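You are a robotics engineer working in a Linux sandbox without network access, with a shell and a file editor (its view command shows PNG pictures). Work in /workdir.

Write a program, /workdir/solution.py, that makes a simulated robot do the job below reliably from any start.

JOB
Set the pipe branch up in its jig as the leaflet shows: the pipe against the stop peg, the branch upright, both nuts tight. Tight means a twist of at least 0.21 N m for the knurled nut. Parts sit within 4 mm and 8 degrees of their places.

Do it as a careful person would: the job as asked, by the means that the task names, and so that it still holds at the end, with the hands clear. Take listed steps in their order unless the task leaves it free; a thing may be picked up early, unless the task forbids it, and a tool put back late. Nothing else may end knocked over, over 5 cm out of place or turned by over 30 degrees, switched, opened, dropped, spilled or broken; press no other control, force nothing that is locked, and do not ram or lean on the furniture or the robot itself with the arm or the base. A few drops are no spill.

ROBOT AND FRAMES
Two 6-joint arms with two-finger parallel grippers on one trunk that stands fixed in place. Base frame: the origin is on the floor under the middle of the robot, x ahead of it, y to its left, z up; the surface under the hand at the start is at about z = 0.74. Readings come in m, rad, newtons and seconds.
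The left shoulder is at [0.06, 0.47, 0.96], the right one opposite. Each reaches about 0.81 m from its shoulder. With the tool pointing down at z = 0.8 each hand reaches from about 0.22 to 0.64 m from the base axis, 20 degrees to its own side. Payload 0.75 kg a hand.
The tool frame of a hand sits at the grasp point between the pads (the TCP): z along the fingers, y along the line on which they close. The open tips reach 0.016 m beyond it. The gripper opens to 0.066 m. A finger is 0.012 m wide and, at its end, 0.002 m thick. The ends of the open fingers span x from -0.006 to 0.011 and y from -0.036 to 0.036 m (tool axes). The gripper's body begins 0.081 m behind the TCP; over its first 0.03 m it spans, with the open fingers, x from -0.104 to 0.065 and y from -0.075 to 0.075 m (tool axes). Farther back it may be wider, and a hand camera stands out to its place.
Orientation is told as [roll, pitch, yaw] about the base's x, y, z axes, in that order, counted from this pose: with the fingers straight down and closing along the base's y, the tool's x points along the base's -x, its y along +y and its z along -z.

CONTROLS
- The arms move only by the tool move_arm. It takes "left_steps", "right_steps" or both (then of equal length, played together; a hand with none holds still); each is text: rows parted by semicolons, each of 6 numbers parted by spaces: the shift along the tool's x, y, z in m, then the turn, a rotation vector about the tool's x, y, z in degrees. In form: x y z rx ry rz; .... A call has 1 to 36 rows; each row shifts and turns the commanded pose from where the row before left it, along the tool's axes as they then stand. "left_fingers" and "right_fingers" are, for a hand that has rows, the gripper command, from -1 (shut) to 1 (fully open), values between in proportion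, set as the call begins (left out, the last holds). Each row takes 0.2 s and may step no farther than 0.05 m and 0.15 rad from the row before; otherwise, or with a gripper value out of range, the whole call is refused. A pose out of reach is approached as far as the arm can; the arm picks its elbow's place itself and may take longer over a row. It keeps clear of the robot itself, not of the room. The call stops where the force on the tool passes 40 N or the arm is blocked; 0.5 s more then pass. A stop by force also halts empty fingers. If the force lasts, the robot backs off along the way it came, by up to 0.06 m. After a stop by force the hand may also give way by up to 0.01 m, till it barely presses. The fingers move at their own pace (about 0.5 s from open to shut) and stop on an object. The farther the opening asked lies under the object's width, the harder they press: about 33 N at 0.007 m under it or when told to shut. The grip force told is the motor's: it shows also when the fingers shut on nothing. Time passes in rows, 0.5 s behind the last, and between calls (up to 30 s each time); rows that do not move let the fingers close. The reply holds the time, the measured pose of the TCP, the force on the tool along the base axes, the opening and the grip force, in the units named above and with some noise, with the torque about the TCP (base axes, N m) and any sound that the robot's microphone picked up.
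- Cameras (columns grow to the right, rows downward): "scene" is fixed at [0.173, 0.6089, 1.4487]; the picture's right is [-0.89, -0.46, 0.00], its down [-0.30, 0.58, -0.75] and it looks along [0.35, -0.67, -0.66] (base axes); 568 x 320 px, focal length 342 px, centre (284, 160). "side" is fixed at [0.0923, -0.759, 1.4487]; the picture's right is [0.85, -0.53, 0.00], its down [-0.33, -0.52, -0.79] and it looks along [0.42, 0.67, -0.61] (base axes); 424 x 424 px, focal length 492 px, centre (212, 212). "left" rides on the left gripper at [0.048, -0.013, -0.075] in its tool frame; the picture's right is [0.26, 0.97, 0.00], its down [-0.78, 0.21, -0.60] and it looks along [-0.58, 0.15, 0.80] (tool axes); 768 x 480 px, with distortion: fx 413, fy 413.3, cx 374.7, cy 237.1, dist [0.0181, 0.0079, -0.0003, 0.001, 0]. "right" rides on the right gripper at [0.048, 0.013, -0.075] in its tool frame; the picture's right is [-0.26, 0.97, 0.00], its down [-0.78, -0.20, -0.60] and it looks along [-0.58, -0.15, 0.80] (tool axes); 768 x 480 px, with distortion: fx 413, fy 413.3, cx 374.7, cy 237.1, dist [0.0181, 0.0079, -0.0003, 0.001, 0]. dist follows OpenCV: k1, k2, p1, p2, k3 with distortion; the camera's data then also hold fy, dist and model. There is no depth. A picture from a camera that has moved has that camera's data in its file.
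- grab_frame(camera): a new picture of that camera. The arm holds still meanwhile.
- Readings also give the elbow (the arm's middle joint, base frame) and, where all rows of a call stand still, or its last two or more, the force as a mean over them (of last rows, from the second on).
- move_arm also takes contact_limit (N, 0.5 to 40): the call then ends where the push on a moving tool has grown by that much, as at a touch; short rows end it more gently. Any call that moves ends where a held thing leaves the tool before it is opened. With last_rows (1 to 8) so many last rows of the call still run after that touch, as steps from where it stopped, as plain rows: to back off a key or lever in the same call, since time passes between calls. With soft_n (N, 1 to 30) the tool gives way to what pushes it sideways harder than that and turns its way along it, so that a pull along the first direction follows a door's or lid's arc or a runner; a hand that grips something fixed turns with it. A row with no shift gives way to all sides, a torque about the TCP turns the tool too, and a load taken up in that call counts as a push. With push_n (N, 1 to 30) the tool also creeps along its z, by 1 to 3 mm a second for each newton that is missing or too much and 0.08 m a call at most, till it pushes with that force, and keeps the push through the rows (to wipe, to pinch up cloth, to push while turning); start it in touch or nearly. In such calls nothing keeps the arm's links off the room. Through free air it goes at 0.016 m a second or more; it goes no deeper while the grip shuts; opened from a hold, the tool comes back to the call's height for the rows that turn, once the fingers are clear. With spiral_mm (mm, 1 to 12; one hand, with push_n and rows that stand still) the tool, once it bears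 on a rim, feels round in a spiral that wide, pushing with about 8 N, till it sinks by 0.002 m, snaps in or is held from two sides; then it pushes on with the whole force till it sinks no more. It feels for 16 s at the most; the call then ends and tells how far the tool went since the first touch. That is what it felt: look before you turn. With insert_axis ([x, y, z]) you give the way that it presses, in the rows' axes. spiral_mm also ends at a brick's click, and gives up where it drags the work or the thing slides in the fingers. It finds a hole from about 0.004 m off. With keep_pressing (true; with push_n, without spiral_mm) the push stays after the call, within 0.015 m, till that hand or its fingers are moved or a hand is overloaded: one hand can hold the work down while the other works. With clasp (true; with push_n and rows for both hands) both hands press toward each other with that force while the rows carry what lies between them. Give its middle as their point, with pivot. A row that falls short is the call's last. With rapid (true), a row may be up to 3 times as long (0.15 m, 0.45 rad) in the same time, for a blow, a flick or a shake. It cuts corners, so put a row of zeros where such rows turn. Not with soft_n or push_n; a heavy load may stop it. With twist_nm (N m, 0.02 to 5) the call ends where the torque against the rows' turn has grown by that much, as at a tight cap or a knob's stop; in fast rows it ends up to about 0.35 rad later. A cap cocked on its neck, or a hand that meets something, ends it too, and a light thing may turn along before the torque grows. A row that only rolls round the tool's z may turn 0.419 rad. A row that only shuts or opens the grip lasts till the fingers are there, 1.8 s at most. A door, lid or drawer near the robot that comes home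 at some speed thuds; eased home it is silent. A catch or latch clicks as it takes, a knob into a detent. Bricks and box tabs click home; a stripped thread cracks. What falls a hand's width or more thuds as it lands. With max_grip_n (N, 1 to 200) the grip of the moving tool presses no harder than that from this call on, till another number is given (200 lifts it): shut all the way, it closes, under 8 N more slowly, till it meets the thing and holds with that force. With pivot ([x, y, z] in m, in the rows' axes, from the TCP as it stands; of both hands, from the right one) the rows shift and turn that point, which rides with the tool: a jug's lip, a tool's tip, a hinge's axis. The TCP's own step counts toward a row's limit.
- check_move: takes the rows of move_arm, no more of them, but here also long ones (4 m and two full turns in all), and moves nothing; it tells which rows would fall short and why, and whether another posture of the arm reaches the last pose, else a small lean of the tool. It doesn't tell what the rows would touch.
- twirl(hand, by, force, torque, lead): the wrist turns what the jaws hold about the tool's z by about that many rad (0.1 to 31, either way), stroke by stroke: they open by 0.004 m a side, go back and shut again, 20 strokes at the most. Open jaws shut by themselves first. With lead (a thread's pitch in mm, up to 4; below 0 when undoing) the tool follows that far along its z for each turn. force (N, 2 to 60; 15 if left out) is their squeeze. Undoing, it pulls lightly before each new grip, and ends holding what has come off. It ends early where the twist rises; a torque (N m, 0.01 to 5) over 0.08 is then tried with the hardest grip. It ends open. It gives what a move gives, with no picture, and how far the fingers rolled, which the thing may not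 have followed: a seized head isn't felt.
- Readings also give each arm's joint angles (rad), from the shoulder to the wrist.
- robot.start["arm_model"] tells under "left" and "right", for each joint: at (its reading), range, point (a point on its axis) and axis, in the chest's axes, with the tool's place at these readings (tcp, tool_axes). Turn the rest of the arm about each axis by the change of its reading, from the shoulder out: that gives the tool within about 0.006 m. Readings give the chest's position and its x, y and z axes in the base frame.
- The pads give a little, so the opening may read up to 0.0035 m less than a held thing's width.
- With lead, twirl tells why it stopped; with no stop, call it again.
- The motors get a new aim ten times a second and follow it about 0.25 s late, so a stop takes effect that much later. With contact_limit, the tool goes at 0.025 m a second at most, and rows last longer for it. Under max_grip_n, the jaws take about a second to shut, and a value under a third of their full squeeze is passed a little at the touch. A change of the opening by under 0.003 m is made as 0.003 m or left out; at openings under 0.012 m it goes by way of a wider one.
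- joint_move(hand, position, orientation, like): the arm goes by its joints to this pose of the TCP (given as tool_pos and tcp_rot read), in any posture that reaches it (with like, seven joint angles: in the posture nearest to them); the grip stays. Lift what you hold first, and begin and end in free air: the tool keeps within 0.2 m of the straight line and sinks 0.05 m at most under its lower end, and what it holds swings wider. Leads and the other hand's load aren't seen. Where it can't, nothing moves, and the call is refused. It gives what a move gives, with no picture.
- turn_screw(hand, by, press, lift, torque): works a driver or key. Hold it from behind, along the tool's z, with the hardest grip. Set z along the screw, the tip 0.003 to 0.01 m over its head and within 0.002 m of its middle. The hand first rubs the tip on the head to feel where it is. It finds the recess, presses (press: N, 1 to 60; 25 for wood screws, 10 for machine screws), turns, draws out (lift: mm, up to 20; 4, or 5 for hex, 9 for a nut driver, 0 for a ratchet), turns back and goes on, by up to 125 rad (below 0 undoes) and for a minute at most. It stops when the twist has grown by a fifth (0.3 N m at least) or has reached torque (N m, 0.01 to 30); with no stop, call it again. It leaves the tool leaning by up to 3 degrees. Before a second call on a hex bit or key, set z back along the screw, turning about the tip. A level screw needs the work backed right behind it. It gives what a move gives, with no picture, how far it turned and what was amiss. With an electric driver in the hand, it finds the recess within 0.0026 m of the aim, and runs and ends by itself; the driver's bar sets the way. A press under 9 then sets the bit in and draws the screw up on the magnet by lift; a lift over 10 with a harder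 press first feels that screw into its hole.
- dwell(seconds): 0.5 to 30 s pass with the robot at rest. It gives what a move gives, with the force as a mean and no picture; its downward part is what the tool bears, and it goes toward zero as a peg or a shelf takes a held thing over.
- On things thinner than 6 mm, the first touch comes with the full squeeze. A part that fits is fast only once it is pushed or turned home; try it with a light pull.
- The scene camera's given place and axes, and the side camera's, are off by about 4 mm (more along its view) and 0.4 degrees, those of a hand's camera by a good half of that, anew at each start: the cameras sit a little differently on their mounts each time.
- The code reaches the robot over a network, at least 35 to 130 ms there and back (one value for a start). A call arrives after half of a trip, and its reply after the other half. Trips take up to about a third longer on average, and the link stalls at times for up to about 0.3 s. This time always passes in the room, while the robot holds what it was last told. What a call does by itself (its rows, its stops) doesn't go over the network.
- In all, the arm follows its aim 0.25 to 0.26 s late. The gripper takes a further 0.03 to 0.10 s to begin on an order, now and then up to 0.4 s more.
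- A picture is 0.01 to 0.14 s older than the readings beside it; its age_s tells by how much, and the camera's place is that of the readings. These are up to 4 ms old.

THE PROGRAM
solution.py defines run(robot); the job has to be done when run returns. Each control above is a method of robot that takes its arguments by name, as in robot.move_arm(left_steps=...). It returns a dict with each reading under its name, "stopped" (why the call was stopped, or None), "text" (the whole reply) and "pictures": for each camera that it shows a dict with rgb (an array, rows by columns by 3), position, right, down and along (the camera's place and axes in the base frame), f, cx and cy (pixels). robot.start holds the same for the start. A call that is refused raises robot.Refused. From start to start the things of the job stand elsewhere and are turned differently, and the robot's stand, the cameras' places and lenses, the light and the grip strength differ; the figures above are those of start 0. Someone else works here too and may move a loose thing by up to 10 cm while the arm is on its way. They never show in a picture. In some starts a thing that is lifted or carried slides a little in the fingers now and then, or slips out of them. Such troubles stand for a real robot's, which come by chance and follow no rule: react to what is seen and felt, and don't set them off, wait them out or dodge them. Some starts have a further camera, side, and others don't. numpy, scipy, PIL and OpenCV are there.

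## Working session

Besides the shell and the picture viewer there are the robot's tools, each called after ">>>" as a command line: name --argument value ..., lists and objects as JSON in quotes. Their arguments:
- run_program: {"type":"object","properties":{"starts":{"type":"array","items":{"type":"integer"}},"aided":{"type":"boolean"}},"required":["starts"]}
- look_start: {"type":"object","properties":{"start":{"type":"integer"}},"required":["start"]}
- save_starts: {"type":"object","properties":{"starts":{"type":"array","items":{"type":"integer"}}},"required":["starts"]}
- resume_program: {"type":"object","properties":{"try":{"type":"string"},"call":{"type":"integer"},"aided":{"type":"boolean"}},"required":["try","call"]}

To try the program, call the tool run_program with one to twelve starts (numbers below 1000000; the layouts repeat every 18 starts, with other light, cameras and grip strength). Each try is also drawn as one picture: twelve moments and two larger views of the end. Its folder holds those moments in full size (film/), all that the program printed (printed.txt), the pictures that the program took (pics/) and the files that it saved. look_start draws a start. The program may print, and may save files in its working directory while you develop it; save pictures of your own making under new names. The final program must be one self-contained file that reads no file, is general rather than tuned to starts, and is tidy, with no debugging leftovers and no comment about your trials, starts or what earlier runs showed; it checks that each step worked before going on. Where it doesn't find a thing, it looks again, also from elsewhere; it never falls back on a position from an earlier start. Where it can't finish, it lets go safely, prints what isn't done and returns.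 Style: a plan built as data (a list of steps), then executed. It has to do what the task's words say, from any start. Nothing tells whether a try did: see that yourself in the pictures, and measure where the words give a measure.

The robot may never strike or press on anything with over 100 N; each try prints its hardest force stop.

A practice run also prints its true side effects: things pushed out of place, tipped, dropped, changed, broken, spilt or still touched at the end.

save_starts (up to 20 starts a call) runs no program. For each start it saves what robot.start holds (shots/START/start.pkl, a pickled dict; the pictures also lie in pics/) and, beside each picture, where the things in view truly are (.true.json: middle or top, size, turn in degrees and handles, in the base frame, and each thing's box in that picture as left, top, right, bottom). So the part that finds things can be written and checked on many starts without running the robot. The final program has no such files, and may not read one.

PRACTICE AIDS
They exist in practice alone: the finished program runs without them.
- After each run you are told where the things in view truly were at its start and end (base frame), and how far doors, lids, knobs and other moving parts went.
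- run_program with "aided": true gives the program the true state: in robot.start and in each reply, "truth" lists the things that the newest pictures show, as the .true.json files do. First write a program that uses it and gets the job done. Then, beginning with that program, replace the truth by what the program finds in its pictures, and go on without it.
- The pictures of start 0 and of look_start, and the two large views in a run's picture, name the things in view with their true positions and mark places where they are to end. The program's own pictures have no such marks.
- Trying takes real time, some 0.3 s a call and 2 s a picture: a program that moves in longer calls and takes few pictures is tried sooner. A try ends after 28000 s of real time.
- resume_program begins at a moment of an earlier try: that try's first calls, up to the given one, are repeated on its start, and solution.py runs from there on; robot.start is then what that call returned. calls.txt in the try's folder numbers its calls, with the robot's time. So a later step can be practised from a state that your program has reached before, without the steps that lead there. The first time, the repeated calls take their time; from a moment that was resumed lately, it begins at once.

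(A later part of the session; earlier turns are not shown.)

>>> run_program --starts '[208,210,211,212,213,214,215,216,217,218,219]'

```text
start 208: the program ran to its end; ended at 1854 s after 893 calls; force stops 0; side effects: none; picture: runs/049_start208/film.png
truly, at the start (base frame, m): vee block middle [0.33, -0.11, 0.757], turned 53.0 degrees; clamp strap middle [0.669, -0.294, 0.745], turned -170.0 degrees; vee block middle [0.304, -0.32, 0.757], turned -170.0 degrees; clamp strap middle [0.57, -0.449, 0.745], turned -101.0 degrees; drilled pipe middle [0.58, -0.35, 0.767], turned -87.0 degrees; stop peg middle [0.582, 0.258, 0.771], turned -36.0 degrees; branch saddle middle [0.317, 0.269, 0.755], turned -109.0 degrees; short branch pipe middle [0.656, 0.162, 0.77], turned 156.0 degrees; pipe flange middle [0.479, 0.257, 0.749], turned 33.0 degrees; knurled nut middle [0.343, 0.065, 0.748], turned 130.0 degrees; knurled nut middle [0.519, 0.36, 0.748], turned 132.0 degrees
truly, at the end (base frame, m): vee block middle [0.521, -0.108, 0.773], turned 90.0 degrees; clamp strap middle [0.555, -0.07, 0.824], turned -89.0 degrees; vee block middle [0.521, 0.088, 0.773], turned 90.0 degrees; clamp strap middle [0.555, 0.05, 0.824], turned -89.0 degrees; drilled pipe middle [0.521, -0.012, 0.798], turned -90.0 degrees; stop peg middle [0.521, -0.14, 0.773], turned -56.0 degrees; branch saddle middle [0.521, -0.012, 0.826], turned 90.0 degrees; short branch pipe middle [0.521, -0.011, 0.857], turned 125.0 degrees; pipe flange middle [0.521, -0.011, 0.884], turned 90.0 degrees; knurled nut middle [0.557, -0.07, 0.837], turned 121.0 degrees; knurled nut middle [0.557, 0.05, 0.837], turned -93.0 degrees; square tube leg middle [0.515, 0.49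, 0.795], turned -90.0 degrees; scrap tray middle [0.531, -0.55, 0.754], turned -90.0 degrees
The pipe branch is set up in its jig.

start 210: the program ran to its end; ended at 1756 s after 863 calls; force stops 0; side effects: none; picture: runs/049_start210/film.png
truly, at the start (base frame, m): vee block middle [0.311, -0.097, 0.757], turned 140.0 degrees; clamp strap middle [0.281, -0.233, 0.745], turned 179.0 degrees; vee block middle [0.692, -0.461, 0.757], turned 95.0 degrees; clamp strap middle [0.574, -0.384, 0.745], turned -110.0 degrees; drilled pipe middle [0.529, -0.316, 0.763], turned 176.0 degrees; stop peg middle [0.479, 0.249, 0.771], turned 95.0 degrees; branch saddle middle [0.705, 0.272, 0.755], turned 18.0 degrees; short branch pipe middle [0.527, 0.203, 0.77], turned -25.0 degrees; pipe flange middle [0.468, 0.317, 0.749], turned 35.0 degrees; knurled nut middle [0.362, 0.162, 0.748], turned 105.0 degrees; knurled nut middle [0.382, 0.269, 0.748], turned 178.0 degrees; square tube leg middle [0.465, 0.49, 0.795], turned -90.0 degrees
truly, at the end (base frame, m): vee block middle [0.471, 0.088, 0.773], turned 90.0 degrees; clamp strap middle [0.505, 0.049, 0.824], turned -90.0 degrees; vee block middle [0.471, -0.108, 0.773], turned 90.0 degrees; clamp strap middle [0.505, -0.07, 0.824], turned -89.0 degrees; drilled pipe middle [0.471, -0.012, 0.798], turned 90.0 degrees; stop peg middle [0.471, -0.14, 0.773], turned 101.0 degrees; branch saddle middle [0.471, -0.012, 0.826], turned -91.0 degrees; short branch pipe middle [0.471, -0.011, 0.857], turned -45.0 degrees; pipe flange middle [0.471, -0.011, 0.884], turned 89.0 degrees; knurled nut middle [0.507, -0.07, 0.837], turned 75.0 degrees; knurled nut middle [0.507, 0.05, 0.837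], turned 150.0 degrees; square tube leg middle [0.465, 0.49, 0.795], turned -90.0 degrees; scrap tray middle [0.481, -0.55, 0.754], turned -90.0 degrees; square tube leg middle [0.555, 0.49, 0.795], turned -90.0 degrees; short apron middle [0.52, 0.564, 0.769], turned 0.0 degrees; cross rib middle [0.52, 0.598, 0.769], turned 0.0 degrees
The pipe branch is set up in its jig.

start 211: the program ran to its end; ended at 1712 s after 789 calls; force stops 0; side effects: none; picture: runs/049_start211/film.png
truly, at the start (base frame, m): vee block middle [0.361, -0.013, 0.757], turned 133.0 degrees; clamp strap middle [0.504, -0.282, 0.745], turned 68.0 degrees; vee block middle [0.624, -0.329, 0.757], turned -80.0 degrees; clamp strap middle [0.592, -0.489, 0.745], turned -80.0 degrees; drilled pipe middle [0.386, -0.332, 0.761], turned 89.0 degrees; stop peg middle [0.661, 0.295, 0.771], turned 53.0 degrees; branch saddle middle [0.559, 0.308, 0.755], turned -80.0 degrees; short branch pipe middle [0.545, 0.149, 0.77], turned 33.0 degrees; pipe flange middle [0.333, 0.21, 0.749], turned 139.0 degrees; knurled nut middle [0.334, 0.104, 0.748], turned 44.0 degrees; knurled nut middle [0.476, 0.249, 0.748], turned -106.0 degrees
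truly, at the end (base frame, m): vee block middle [0.471, 0.038, 0.773], turned 90.0 degrees; clamp strap middle [0.505, 0.0, 0.824], turned -89.0 degrees; vee block middle [0.471, -0.158, 0.773], turned -90.0 degrees; clamp strap middle [0.504, -0.12, 0.824], turned -90.0 degrees; drilled pipe middle [0.471, -0.061, 0.798], turned 90.0 degrees; stop peg middle [0.471, -0.189, 0.773], turned -24.0 degrees; branch saddle middle [0.471, -0.061, 0.826], turned -91.0 degrees; short branch pipe middle [0.471, -0.061, 0.857], turned 17.0 degrees; pipe flange middle [0.471, -0.061, 0.884], turned -180.0 degrees; knurled nut middle [0.507, -0.12, 0.837], turned 47.0 degrees; knurled nut middle [0.507, 0.0, 0.837], turned -147.0 degrees; square tube leg middle [0.465, 0.44, 0.795], turned -90.0 degrees; short apron middle [0.52, 0.514, 0.769], turned 0.0 degrees; square tube leg middle [0.345, 0.745, 0.795], turned -90.0 degrees; square tube leg middle [0.555, 0.44, 0.795], turned -90.0 degrees; cross rib middle [0.52, 0.548, 0.769], turned 0.0 degrees
The pipe branch is set up in its jig.

start 212: the program ran to its end; ended at 1761 s after 839 calls; force stops 0; side effects: none; picture: runs/049_start212/film.png
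truly, at the start (base frame, m): vee block middle [0.578, -0.235, 0.757], turned -64.0 degrees; clamp strap middle [0.618, -0.372, 0.745], turned -120.0 degrees; vee block middle [0.346, -0.206, 0.757], turned 138.0 degrees; clamp strap middle [0.482, -0.295, 0.745], turned -147.0 degrees; drilled pipe middle [0.517, -0.387, 0.768], turned 22.0 degrees; stop peg middle [0.572, 0.158, 0.771], turned -7.0 degrees; branch saddle middle [0.631, 0.291, 0.755], turned -57.0 degrees; short branch pipe middle [0.625, 0.078, 0.77], turned -18.0 degrees; pipe flange middle [0.324, -0.079, 0.749], turned 73.0 degrees; knurled nut middle [0.436, 0.195, 0.748], turned -63.0 degrees; knurled nut middle [0.495, 0.23, 0.748], turned 36.0 degrees
truly, at the end (base frame, m): vee block middle [0.471, -0.158, 0.773], turned 90.0 degrees; clamp strap middle [0.505, 0.0, 0.824], turned -90.0 degrees; vee block middle [0.471, 0.038, 0.773], turned -90.0 degrees; clamp strap middle [0.505, -0.12, 0.824], turned -90.0 degrees; drilled pipe middle [0.471, -0.06, 0.798], turned 90.0 degrees; stop peg middle [0.471, -0.189, 0.773], turned -22.0 degrees; branch saddle middle [0.471, -0.061, 0.826], turned -90.0 degrees; short branch pipe middle [0.471, -0.061, 0.857], turned -30.0 degrees; pipe flange middle [0.471, -0.061, 0.884], turned 90.0 degrees; knurled nut middle [0.507, -0.12, 0.837], turned -74.0 degrees; knurled nut middle [0.507, 0.0, 0.837], turned 75.0 degrees; square tube leg middle [0.465, 0.44, 0.795], turned -90.0 degrees; short apron middle [0.52, 0.514, 0.769], turned 0.0 degrees; square tube leg middle [0.555, 0.44, 0.795], turned -90.0 degrees; scrap tray middle [0.481, -0.6, 0.754], turned -90.0 degrees
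The pipe branch is set up in its jig.

start 213: the program ran to its end; ended at 1609 s after 718 calls; force stops 0; side effects: none; picture: runs/049_start213/film.png
truly, at the start (base frame, m): vee block middle [0.552, -0.401, 0.757], turned -147.0 degrees; clamp strap middle [0.268, -0.361, 0.745], turned -40.0 degrees; vee block middle [0.593, -0.265, 0.757], turned 162.0 degrees; clamp strap middle [0.635, -0.471, 0.745], turned 168.0 degrees; drilled pipe middle [0.348, -0.403, 0.761], turned 77.0 degrees; stop peg middle [0.507, 0.086, 0.771], turned 106.0 degrees; branch saddle middle [0.339, -0.11, 0.755], turned -175.0 degrees; short branch pipe middle [0.451, 0.086, 0.77], turned -36.0 degrees; pipe flange middle [0.481, 0.165, 0.749], turned 142.0 degrees; knurled nut middle [0.267, -0.006, 0.748], turned -132.0 degrees; knurled nut middle [0.402, 0.134, 0.748], turned -101.0 degrees; square tube leg middle [0.465, 0.39, 0.795], turned -90.0 degrees; square tube leg middle [0.555, 0.39, 0.795], turned -90.0 degrees
truly, at the end (base frame, m): vee block middle [0.471, -0.208, 0.773], turned -90.0 degrees; clamp strap middle [0.504, -0.05, 0.824], turned -90.0 degrees; vee block middle [0.471, -0.012, 0.773], turned 90.0 degrees; clamp strap middle [0.505, -0.17, 0.824], turned -89.0 degrees; drilled pipe middle [0.471, -0.111, 0.798], turned 90.0 degrees; stop peg middle [0.471, -0.239, 0.773], turned 14.0 degrees; branch saddle middle [0.471, -0.111, 0.826], turned 90.0 degrees; short branch pipe middle [0.471, -0.111, 0.857], turned -36.0 degrees; pipe flange middle [0.471, -0.11, 0.884], turned -180.0 degrees; knurled nut middle [0.507, -0.05, 0.837], turned -163.0 degrees; knurled nut middle [0.507, -0.17, 0.837], turned -167.0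 degrees; square tube leg middle [0.465, 0.39, 0.795], turned -90.0 degrees; short apron middle [0.52, 0.464, 0.769], turned 0.0 degrees; cross rib middle [0.52, 0.498, 0.769], turned 0.0 degrees; short apron middle [0.52, 0.532, 0.769], turned 0.0 degrees; cross rib middle [0.52, 0.566, 0.769], turned 0.0 degrees
The pipe branch is set up in its jig.

start 214: the program ran to its end; ended at 1721 s after 793 calls; force stops 0; side effects: none; picture: runs/049_start214/film.png
truly, at the start (base frame, m): vee block middle [0.346, -0.153, 0.757], turned 176.0 degrees; clamp strap middle [0.303, -0.359, 0.745], turned -28.0 degrees; vee block middle [0.494, -0.385, 0.757], turned -5.0 degrees; clamp strap middle [0.421, -0.244, 0.745], turned 70.0 degrees; drilled pipe middle [0.436, -0.375, 0.774], turned -90.0 degrees; stop peg middle [0.688, 0.295, 0.771], turned -173.0 degrees; branch saddle middle [0.605, 0.086, 0.755], turned -14.0 degrees; short branch pipe middle [0.437, 0.13, 0.77], turned -129.0 degrees; pipe flange middle [0.285, 0.209, 0.749], turned -32.0 degrees; knurled nut middle [0.473, 0.217, 0.748], turned -17.0 degrees; knurled nut middle [0.526, 0.279, 0.748], turned 89.0 degrees; square tube leg middle [0.465, 0.44, 0.795], turned -90.0 degrees
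truly, at the end (base frame, m): vee block middle [0.471, -0.158, 0.773], turned -90.0 degrees; clamp strap middle [0.505, 0.0, 0.824], turned -90.0 degrees; vee block middle [0.471, 0.038, 0.773], turned -90.0 degrees; clamp strap middle [0.505, -0.119, 0.824], turned -91.0 degrees; drilled pipe middle [0.471, -0.061, 0.798], turned -90.0 degrees; stop peg middle [0.471, -0.189, 0.773], turned 172.0 degrees; branch saddle middle [0.471, -0.061, 0.826], turned -90.0 degrees; short branch pipe middle [0.471, -0.061, 0.857], turned -158.0 degrees; pipe flange middle [0.47, -0.061, 0.884], turned 90.0 degrees; knurled nut middle [0.507, 0.0, 0.837], turned 29.0 degrees; knurled nut middle [0.507, -0.12, 0.837], turned 28.0 degrees; square tube leg middle [0.465, 0.44, 0.795], turned -90.0 degrees; short apron middle [0.52, 0.514, 0.769], turned 0.0 degrees; cross rib middle [0.52, 0.548, 0.769], turned 0.0 degrees; square tube leg middle [0.555, 0.44, 0.795], turned -90.0 degrees; short apron middle [0.52, 0.582, 0.769], turned 0.0 degrees
The pipe branch is set up in its jig.

start 215: the program ran to its end; ended at 1643 s after 739 calls; force stops 0; side effects: none; picture: runs/049_start215/film.png
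truly, at the start (base frame, m): vee block middle [0.325, -0.047, 0.757], turned 164.0 degrees; clamp strap middle [0.574, -0.338, 0.745], turned 15.0 degrees; vee block middle [0.523, -0.166, 0.757], turned -76.0 degrees; clamp strap middle [0.308, -0.2, 0.745], turned 135.0 degrees; drilled pipe middle [0.437, -0.244, 0.764], turned 0.0 degrees; stop peg middle [0.617, 0.385, 0.771], turned -80.0 degrees; branch saddle middle [0.356, 0.297, 0.755], turned 98.0 degrees; short branch pipe middle [0.517, 0.258, 0.77], turned 67.0 degrees; pipe flange middle [0.5, 0.326, 0.749], turned -173.0 degrees; knurled nut middle [0.356, 0.161, 0.748], turned -9.0 degrees; knurled nut middle [0.457, 0.249, 0.748], turned -104.0 degrees
truly, at the end (base frame, m): vee block middle [0.471, 0.138, 0.773], turned -90.0 degrees; clamp strap middle [0.504, -0.02, 0.824], turned -89.0 degrees; vee block middle [0.471, -0.058, 0.773], turned -90.0 degrees; clamp strap middle [0.505, 0.1, 0.824], turned -90.0 degrees; drilled pipe middle [0.471, 0.04, 0.798], turned -90.0 degrees; stop peg middle [0.471, -0.089, 0.773], turned -100.0 degrees; branch saddle middle [0.471, 0.039, 0.826], turned 90.0 degrees; short branch pipe middle [0.471, 0.039, 0.857], turned 54.0 degrees; pipe flange middle [0.471, 0.039, 0.884], turned -180.0 degrees; knurled nut middle [0.507, 0.1, 0.837], turned 24.0 degrees; knurled nut middle [0.507, -0.02, 0.837], turned -131.0 degrees; square tube leg middle [0.465, 0.54, 0.795], turned -90.0 degrees; scrap tray middle [0.481, -0.5, 0.754], turned -90.0 degrees; square tube leg middle [0.555, 0.54, 0.795], turned -90.0 degrees
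The pipe branch is set up in its jig.

start 216: the program ran to its end; ended at 1817 s after 847 calls; force stops 0; side effects: none; picture: runs/049_start216/film.png
truly, at the start (base frame, m): vee block middle [0.588, -0.187, 0.757], turned 160.0 degrees; clamp strap middle [0.525, -0.309, 0.745], turned -27.0 degrees; vee block middle [0.602, -0.404, 0.757], turned 170.0 degrees; clamp strap middle [0.289, -0.27, 0.745], turned -141.0 degrees; drilled pipe middle [0.507, -0.358, 0.771], turned -85.0 degrees; stop peg middle [0.591, 0.287, 0.771], turned -12.0 degrees; branch saddle middle [0.39, -0.118, 0.755], turned -84.0 degrees; short branch pipe middle [0.623, 0.05, 0.77], turned -110.0 degrees; pipe flange middle [0.494, 0.179, 0.749], turned -118.0 degrees; knurled nut middle [0.41, 0.182, 0.748], turned -35.0 degrees; knurled nut middle [0.389, 0.272, 0.748], turned 98.0 degrees; scrap tray middle [0.481, -0.6, 0.754], turned -90.0 degrees
truly, at the end (base frame, m): vee block middle [0.471, 0.038, 0.773], turned 90.0 degrees; clamp strap middle [0.504, -0.001, 0.824], turned -89.0 degrees; vee block middle [0.471, -0.158, 0.773], turned -90.0 degrees; clamp strap middle [0.504, -0.121, 0.824], turned -90.0 degrees; drilled pipe middle [0.471, -0.062, 0.798], turned -90.0 degrees; stop peg middle [0.471, -0.189, 0.773], turned -34.0 degrees; branch saddle middle [0.471, -0.062, 0.826], turned -91.0 degrees; short branch pipe middle [0.471, -0.061, 0.857], turned -109.0 degrees; pipe flange middle [0.471, -0.061, 0.884], turned -180.0 degrees; knurled nut middle [0.507, -0.12, 0.837], turned -50.0 degrees; knurled nut middle [0.507, 0.0, 0.837], turned 49.0 degrees; square tube leg middle [0.465, 0.44, 0.795], turned -90.0 degrees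; short apron middle [0.52, 0.514, 0.769], turned 0.0 degrees; square tube leg middle [0.555, 0.44, 0.795], turned -90.0 degrees; square tube leg middle [0.345, 0.745, 0.795], turned -90.0 degrees; cross rib middle [0.52, 0.548, 0.769], turned 0.0 degrees
The pipe branch is set up in its jig.

start 217: the program ran to its end; ended at 1978 s after 897 calls; force stops 0; side effects: none; picture: runs/049_start217/film.png
truly, at the start (base frame, m): vee block middle [0.551, -0.249, 0.757], turned -87.0 degrees; clamp strap middle [0.745, -0.355, 0.745], turned 107.0 degrees; vee block middle [0.617, -0.298, 0.757], turned -93.0 degrees; clamp strap middle [0.409, -0.233, 0.745], turned 43.0 degrees; drilled pipe middle [0.528, -0.395, 0.764], turned 177.0 degrees; stop peg middle [0.584, 0.23, 0.771], turned 8.0 degrees; branch saddle middle [0.375, -0.091, 0.755], turned 123.0 degrees; short branch pipe middle [0.639, 0.135, 0.77], turned 176.0 degrees; pipe flange middle [0.716, 0.25, 0.749], turned -57.0 degrees; knurled nut middle [0.418, 0.072, 0.748], turned -117.0 degrees; knurled nut middle [0.328, 0.083, 0.748], turned -126.0 degrees
truly, at the end (base frame, m): vee block middle [0.521, 0.038, 0.773], turned 90.0 degrees; clamp strap middle [0.555, 0.0, 0.824], turned -89.0 degrees; vee block middle [0.521, -0.158, 0.773], turned -90.0 degrees; clamp strap middle [0.555, -0.12, 0.824], turned -90.0 degrees; drilled pipe middle [0.521, -0.062, 0.798], turned -90.0 degrees; stop peg middle [0.521, -0.19, 0.773], turned 11.0 degrees; branch saddle middle [0.521, -0.062, 0.826], turned 90.0 degrees; short branch pipe middle [0.521, -0.062, 0.857], turned 161.0 degrees; pipe flange middle [0.521, -0.061, 0.884], turned -91.0 degrees; knurled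 nut middle [0.557, -0.12, 0.837], turned -111.0 degrees; knurled nut middle [0.557, 0.0, 0.837], turned -48.0 degrees; square tube leg middle [0.515, 0.44, 0.795], turned -90.0 degrees
The pipe branch is set up in its jig.

start 218: the program ran to its end; ended at 1758 s after 843 calls; force stops 0; side effects: none; picture: runs/049_start218/film.png
truly, at the start (base frame, m): vee block middle [0.392, -0.4, 0.757], turned 162.0 degrees; clamp strap middle [0.427, -0.316, 0.745], turned -91.0 degrees; vee block middle [0.566, -0.351, 0.757], turned 152.0 degrees; clamp strap middle [0.576, -0.238, 0.745], turned 92.0 degrees; drilled pipe middle [0.486, -0.325, 0.774], turned -90.0 degrees; stop peg middle [0.608, 0.263, 0.771], turned -173.0 degrees; branch saddle middle [0.409, 0.002, 0.755], turned -28.0 degrees; short branch pipe middle [0.678, 0.207, 0.77], turned 10.0 degrees; pipe flange middle [0.331, 0.214, 0.749], turned 2.0 degrees; knurled nut middle [0.552, 0.238, 0.748], turned 58.0 degrees; knurled nut middle [0.58, 0.338, 0.748], turned 41.0 degrees
truly, at the end (base frame, m): vee block middle [0.521, 0.088, 0.773], turned -90.0 degrees; clamp strap middle [0.555, 0.049, 0.824], turned -89.0 degrees; vee block middle [0.521, -0.108, 0.773], turned -90.0 degrees; clamp strap middle [0.554, -0.071, 0.824], turned -90.0 degrees; drilled pipe middle [0.521, -0.012, 0.798], turned 90.0 degrees; stop peg middle [0.521, -0.14, 0.773], turned 112.0 degrees; branch saddle middle [0.521, -0.012, 0.826], turned -91.0 degrees; short branch pipe middle [0.521, -0.012, 0.857], turned -7.0 degrees; pipe flange middle [0.521, -0.011, 0.884], turned 180.0 degrees; knurled nut middle [0.557, 0.05, 0.837], turned 49.0 degrees; knurled nut middle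 [0.557, -0.07, 0.837], turned -6.0 degrees; square tube leg middle [0.515, 0.49, 0.795], turned -90.0 degrees
The pipe branch is set up in its jig.

start 219: the program ran to its end; ended at 1975 s after 928 calls; force stops 0; side effects: none; picture: runs/049_start219/film.png
truly, at the start (base frame, m): vee block middle [0.376, -0.185, 0.757], turned -84.0 degrees; clamp strap middle [0.345, -0.061, 0.745], turned -152.0 degrees; vee block middle [0.688, -0.276, 0.757], turned -105.0 degrees; clamp strap middle [0.549, -0.205, 0.745], turned -116.0 degrees; drilled pipe middle [0.486, -0.325, 0.774], turned -90.0 degrees; stop peg middle [0.589, 0.177, 0.771], turned 38.0 degrees; branch saddle middle [0.67, 0.157, 0.755], turned 113.0 degrees; short branch pipe middle [0.537, 0.222, 0.77], turned 113.0 degrees; pipe flange middle [0.394, 0.072, 0.749], turned -162.0 degrees; knurled nut middle [0.335, 0.191, 0.748], turned 147.0 degrees; knurled nut middle [0.546, 0.297, 0.748], turned 138.0 degrees; square tube leg middle [0.395, 0.795, 0.795], turned -90.0 degrees; square tube leg middle [0.395, 0.885, 0.795], turned -90.0 degrees; cross rib middle [0.57, 0.666, 0.769], turned 0.0 degrees; short apron middle [0.57, 0.632, 0.769], turned 0.0 degrees; square tube leg middle [0.515, 0.49, 0.795], turned -90.0 degrees
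truly, at the end (base frame, m): vee block middle [0.521, 0.088, 0.773], turned 90.0 degrees; clamp strap middle [0.555, 0.049, 0.824], turned -90.0 degrees; vee block middle [0.521, -0.108, 0.773], turned -90.0 degrees; clamp strap middle [0.555, -0.069, 0.824], turned -90.0 degrees; drilled pipe middle [0.521, -0.011, 0.798], turned -90.0 degrees; stop peg middle [0.521, -0.139, 0.773], turned 34.0 degrees; branch saddle middle [0.521, -0.011, 0.826], turned 89.0 degrees; short branch pipe middle [0.521, -0.011, 0.857], turned 113.0 degrees; pipe flange middle [0.521, -0.011, 0.884], turned 180.0 degrees; knurled nut middle [0.557, 0.05, 0.837], turned -152.0 degrees; knurled nut middle [0.557, -0.07, 0.837], turned 112.0 degrees; square tube leg middle [0.515, 0.49, 0.795], turned -90.0 degrees
The pipe branch is set up in its jig.
```

```bash
cd /workdir; md5sum solution.py dev/solution_049.py runs/049_start219/solution.py; head -c 700 runs/049_start210/calls.txt; echo; grep -m3 twist runs/049_start210/calls.txt | cut -c1-60,400-900; for d in runs/049_start*; do echo $d left-tool $(grep -c "left the tool" $d/calls.txt) torque $(grep -ci "torque" $d/calls.txt) twist $(grep -c twist_nm $d/calls.txt) $(cat $d/printed.txt); done; ls runs/049_start210
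```

```text
868cd56eac61054ad516eb276a39bda2  solution.py
868cd56eac61054ad516eb276a39bda2  dev/solution_049.py
868cd56eac61054ad516eb276a39bda2  runs/049_start219/solution.py
1 3.7 s joint_move
2 4.4 s joint_move
3 7.4 s move_arm
4 10.6 s move_arm
5 13.4 s move_arm
6 13.5 s grab_frame
7 15.4 s move_arm
8 15.5 s grab_frame
9 17.8 s move_arm
10 17.8 s grab_frame
11 19.9 s move_arm
12 19.9 s grab_frame
13 22.0 s move_arm
14 22.1 s grab_frame
15 24.1 s move_arm
16 24.2 s grab_frame
17 26.2 s move_arm
18 26.3 s grab_frame
19 34.4 s move_arm
20 37.2 s move_arm
21 37.3 s grab_frame
22 39.2 s move_arm
23 39.3 s grab_frame
24 41.5 s move_arm
25 41.6 s grab_frame
26 43.7 s move_arm
27 43.7 s grab_frame
28 45.8 s move_arm
29 45.8 s grab_frame
30 47.9 s move_arm
31 48.0 s grab_frame
32 50.1 s move_arm
33 50.1 s grab_frame
34 77.2 s move_arm
35 81.2 s move_arm
36 81.3 s grab_
runs/049_start208 left-tool 0 torque 0 twist 0 The pipe branch is set up in its jig.
runs/049_start210 left-tool 0 torque 0 twist 0 The pipe branch is set up in its jig.
runs/049_start211 left-tool 0 torque 0 twist 0 The pipe branch is set up in its jig.
runs/049_start212 left-tool 0 torque 0 twist 0 The pipe branch is set up in its jig.
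runs/049_start213 left-tool 0 torque 0 twist 0 The pipe branch is set up in its jig.
runs/049_start214 left-tool 0 torque 0 twist 0 The pipe branch is set up in its jig.
runs/049_start215 left-tool 0 torque 0 twist 0 The pipe branch is set up in its jig.
runs/049_start216 left-tool 0 torque 0 twist 0 The pipe branch is set up in its jig.
runs/049_start217 left-tool 0 torque 0 twist 0 The pipe branch is set up in its jig.
runs/049_start218 left-tool 0 torque 0 twist 0 The pipe branch is set up in its jig.
runs/049_start219 left-tool 0 torque 0 twist 0 The pipe branch is set up in its jig.
calls.txt
film
film.png
pics
printed.txt
solution.py
```

View /workdir/runs/049_start208/film.png

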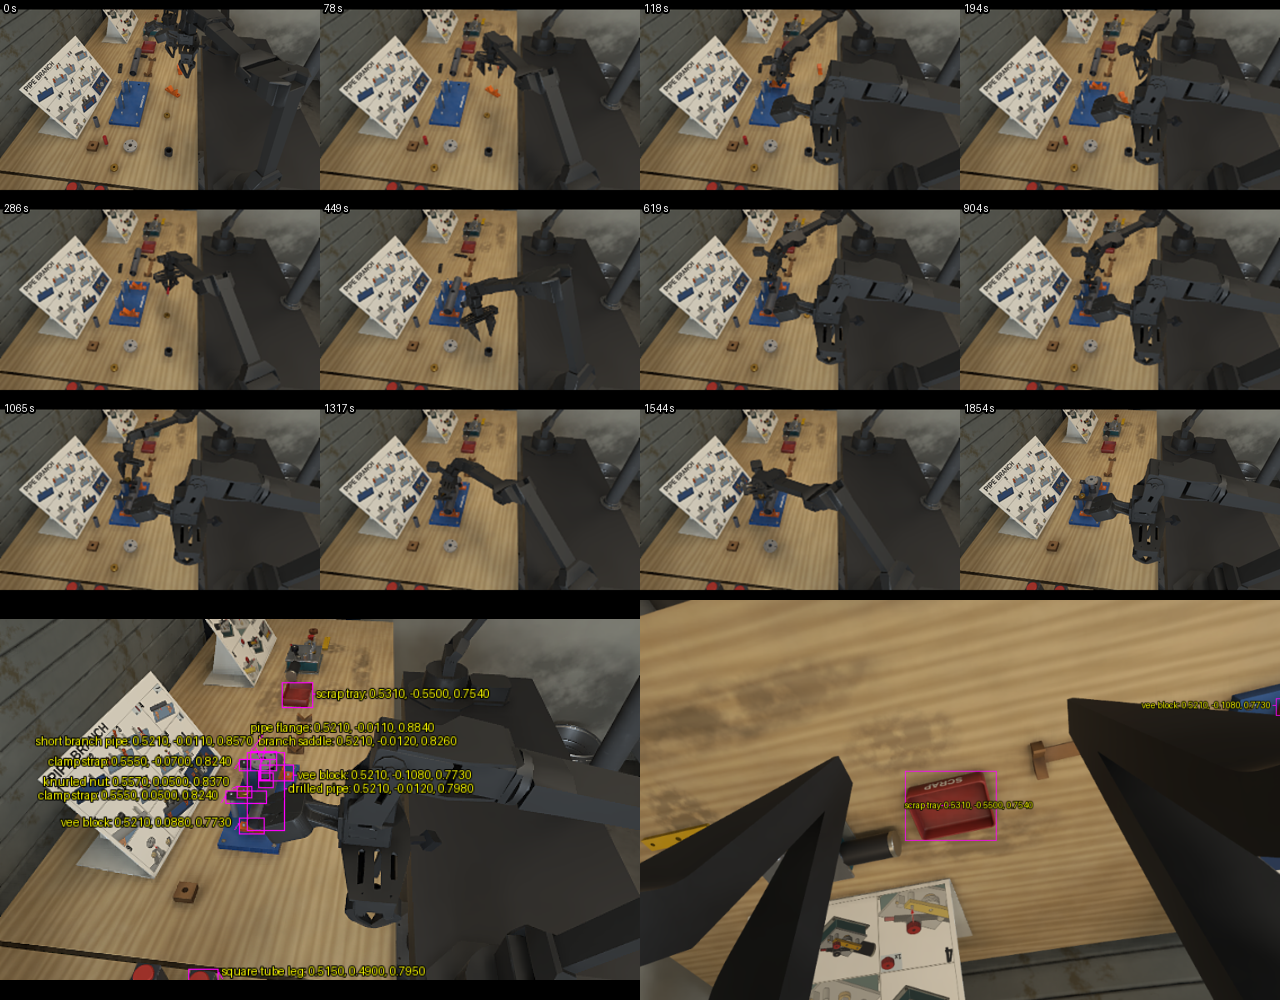

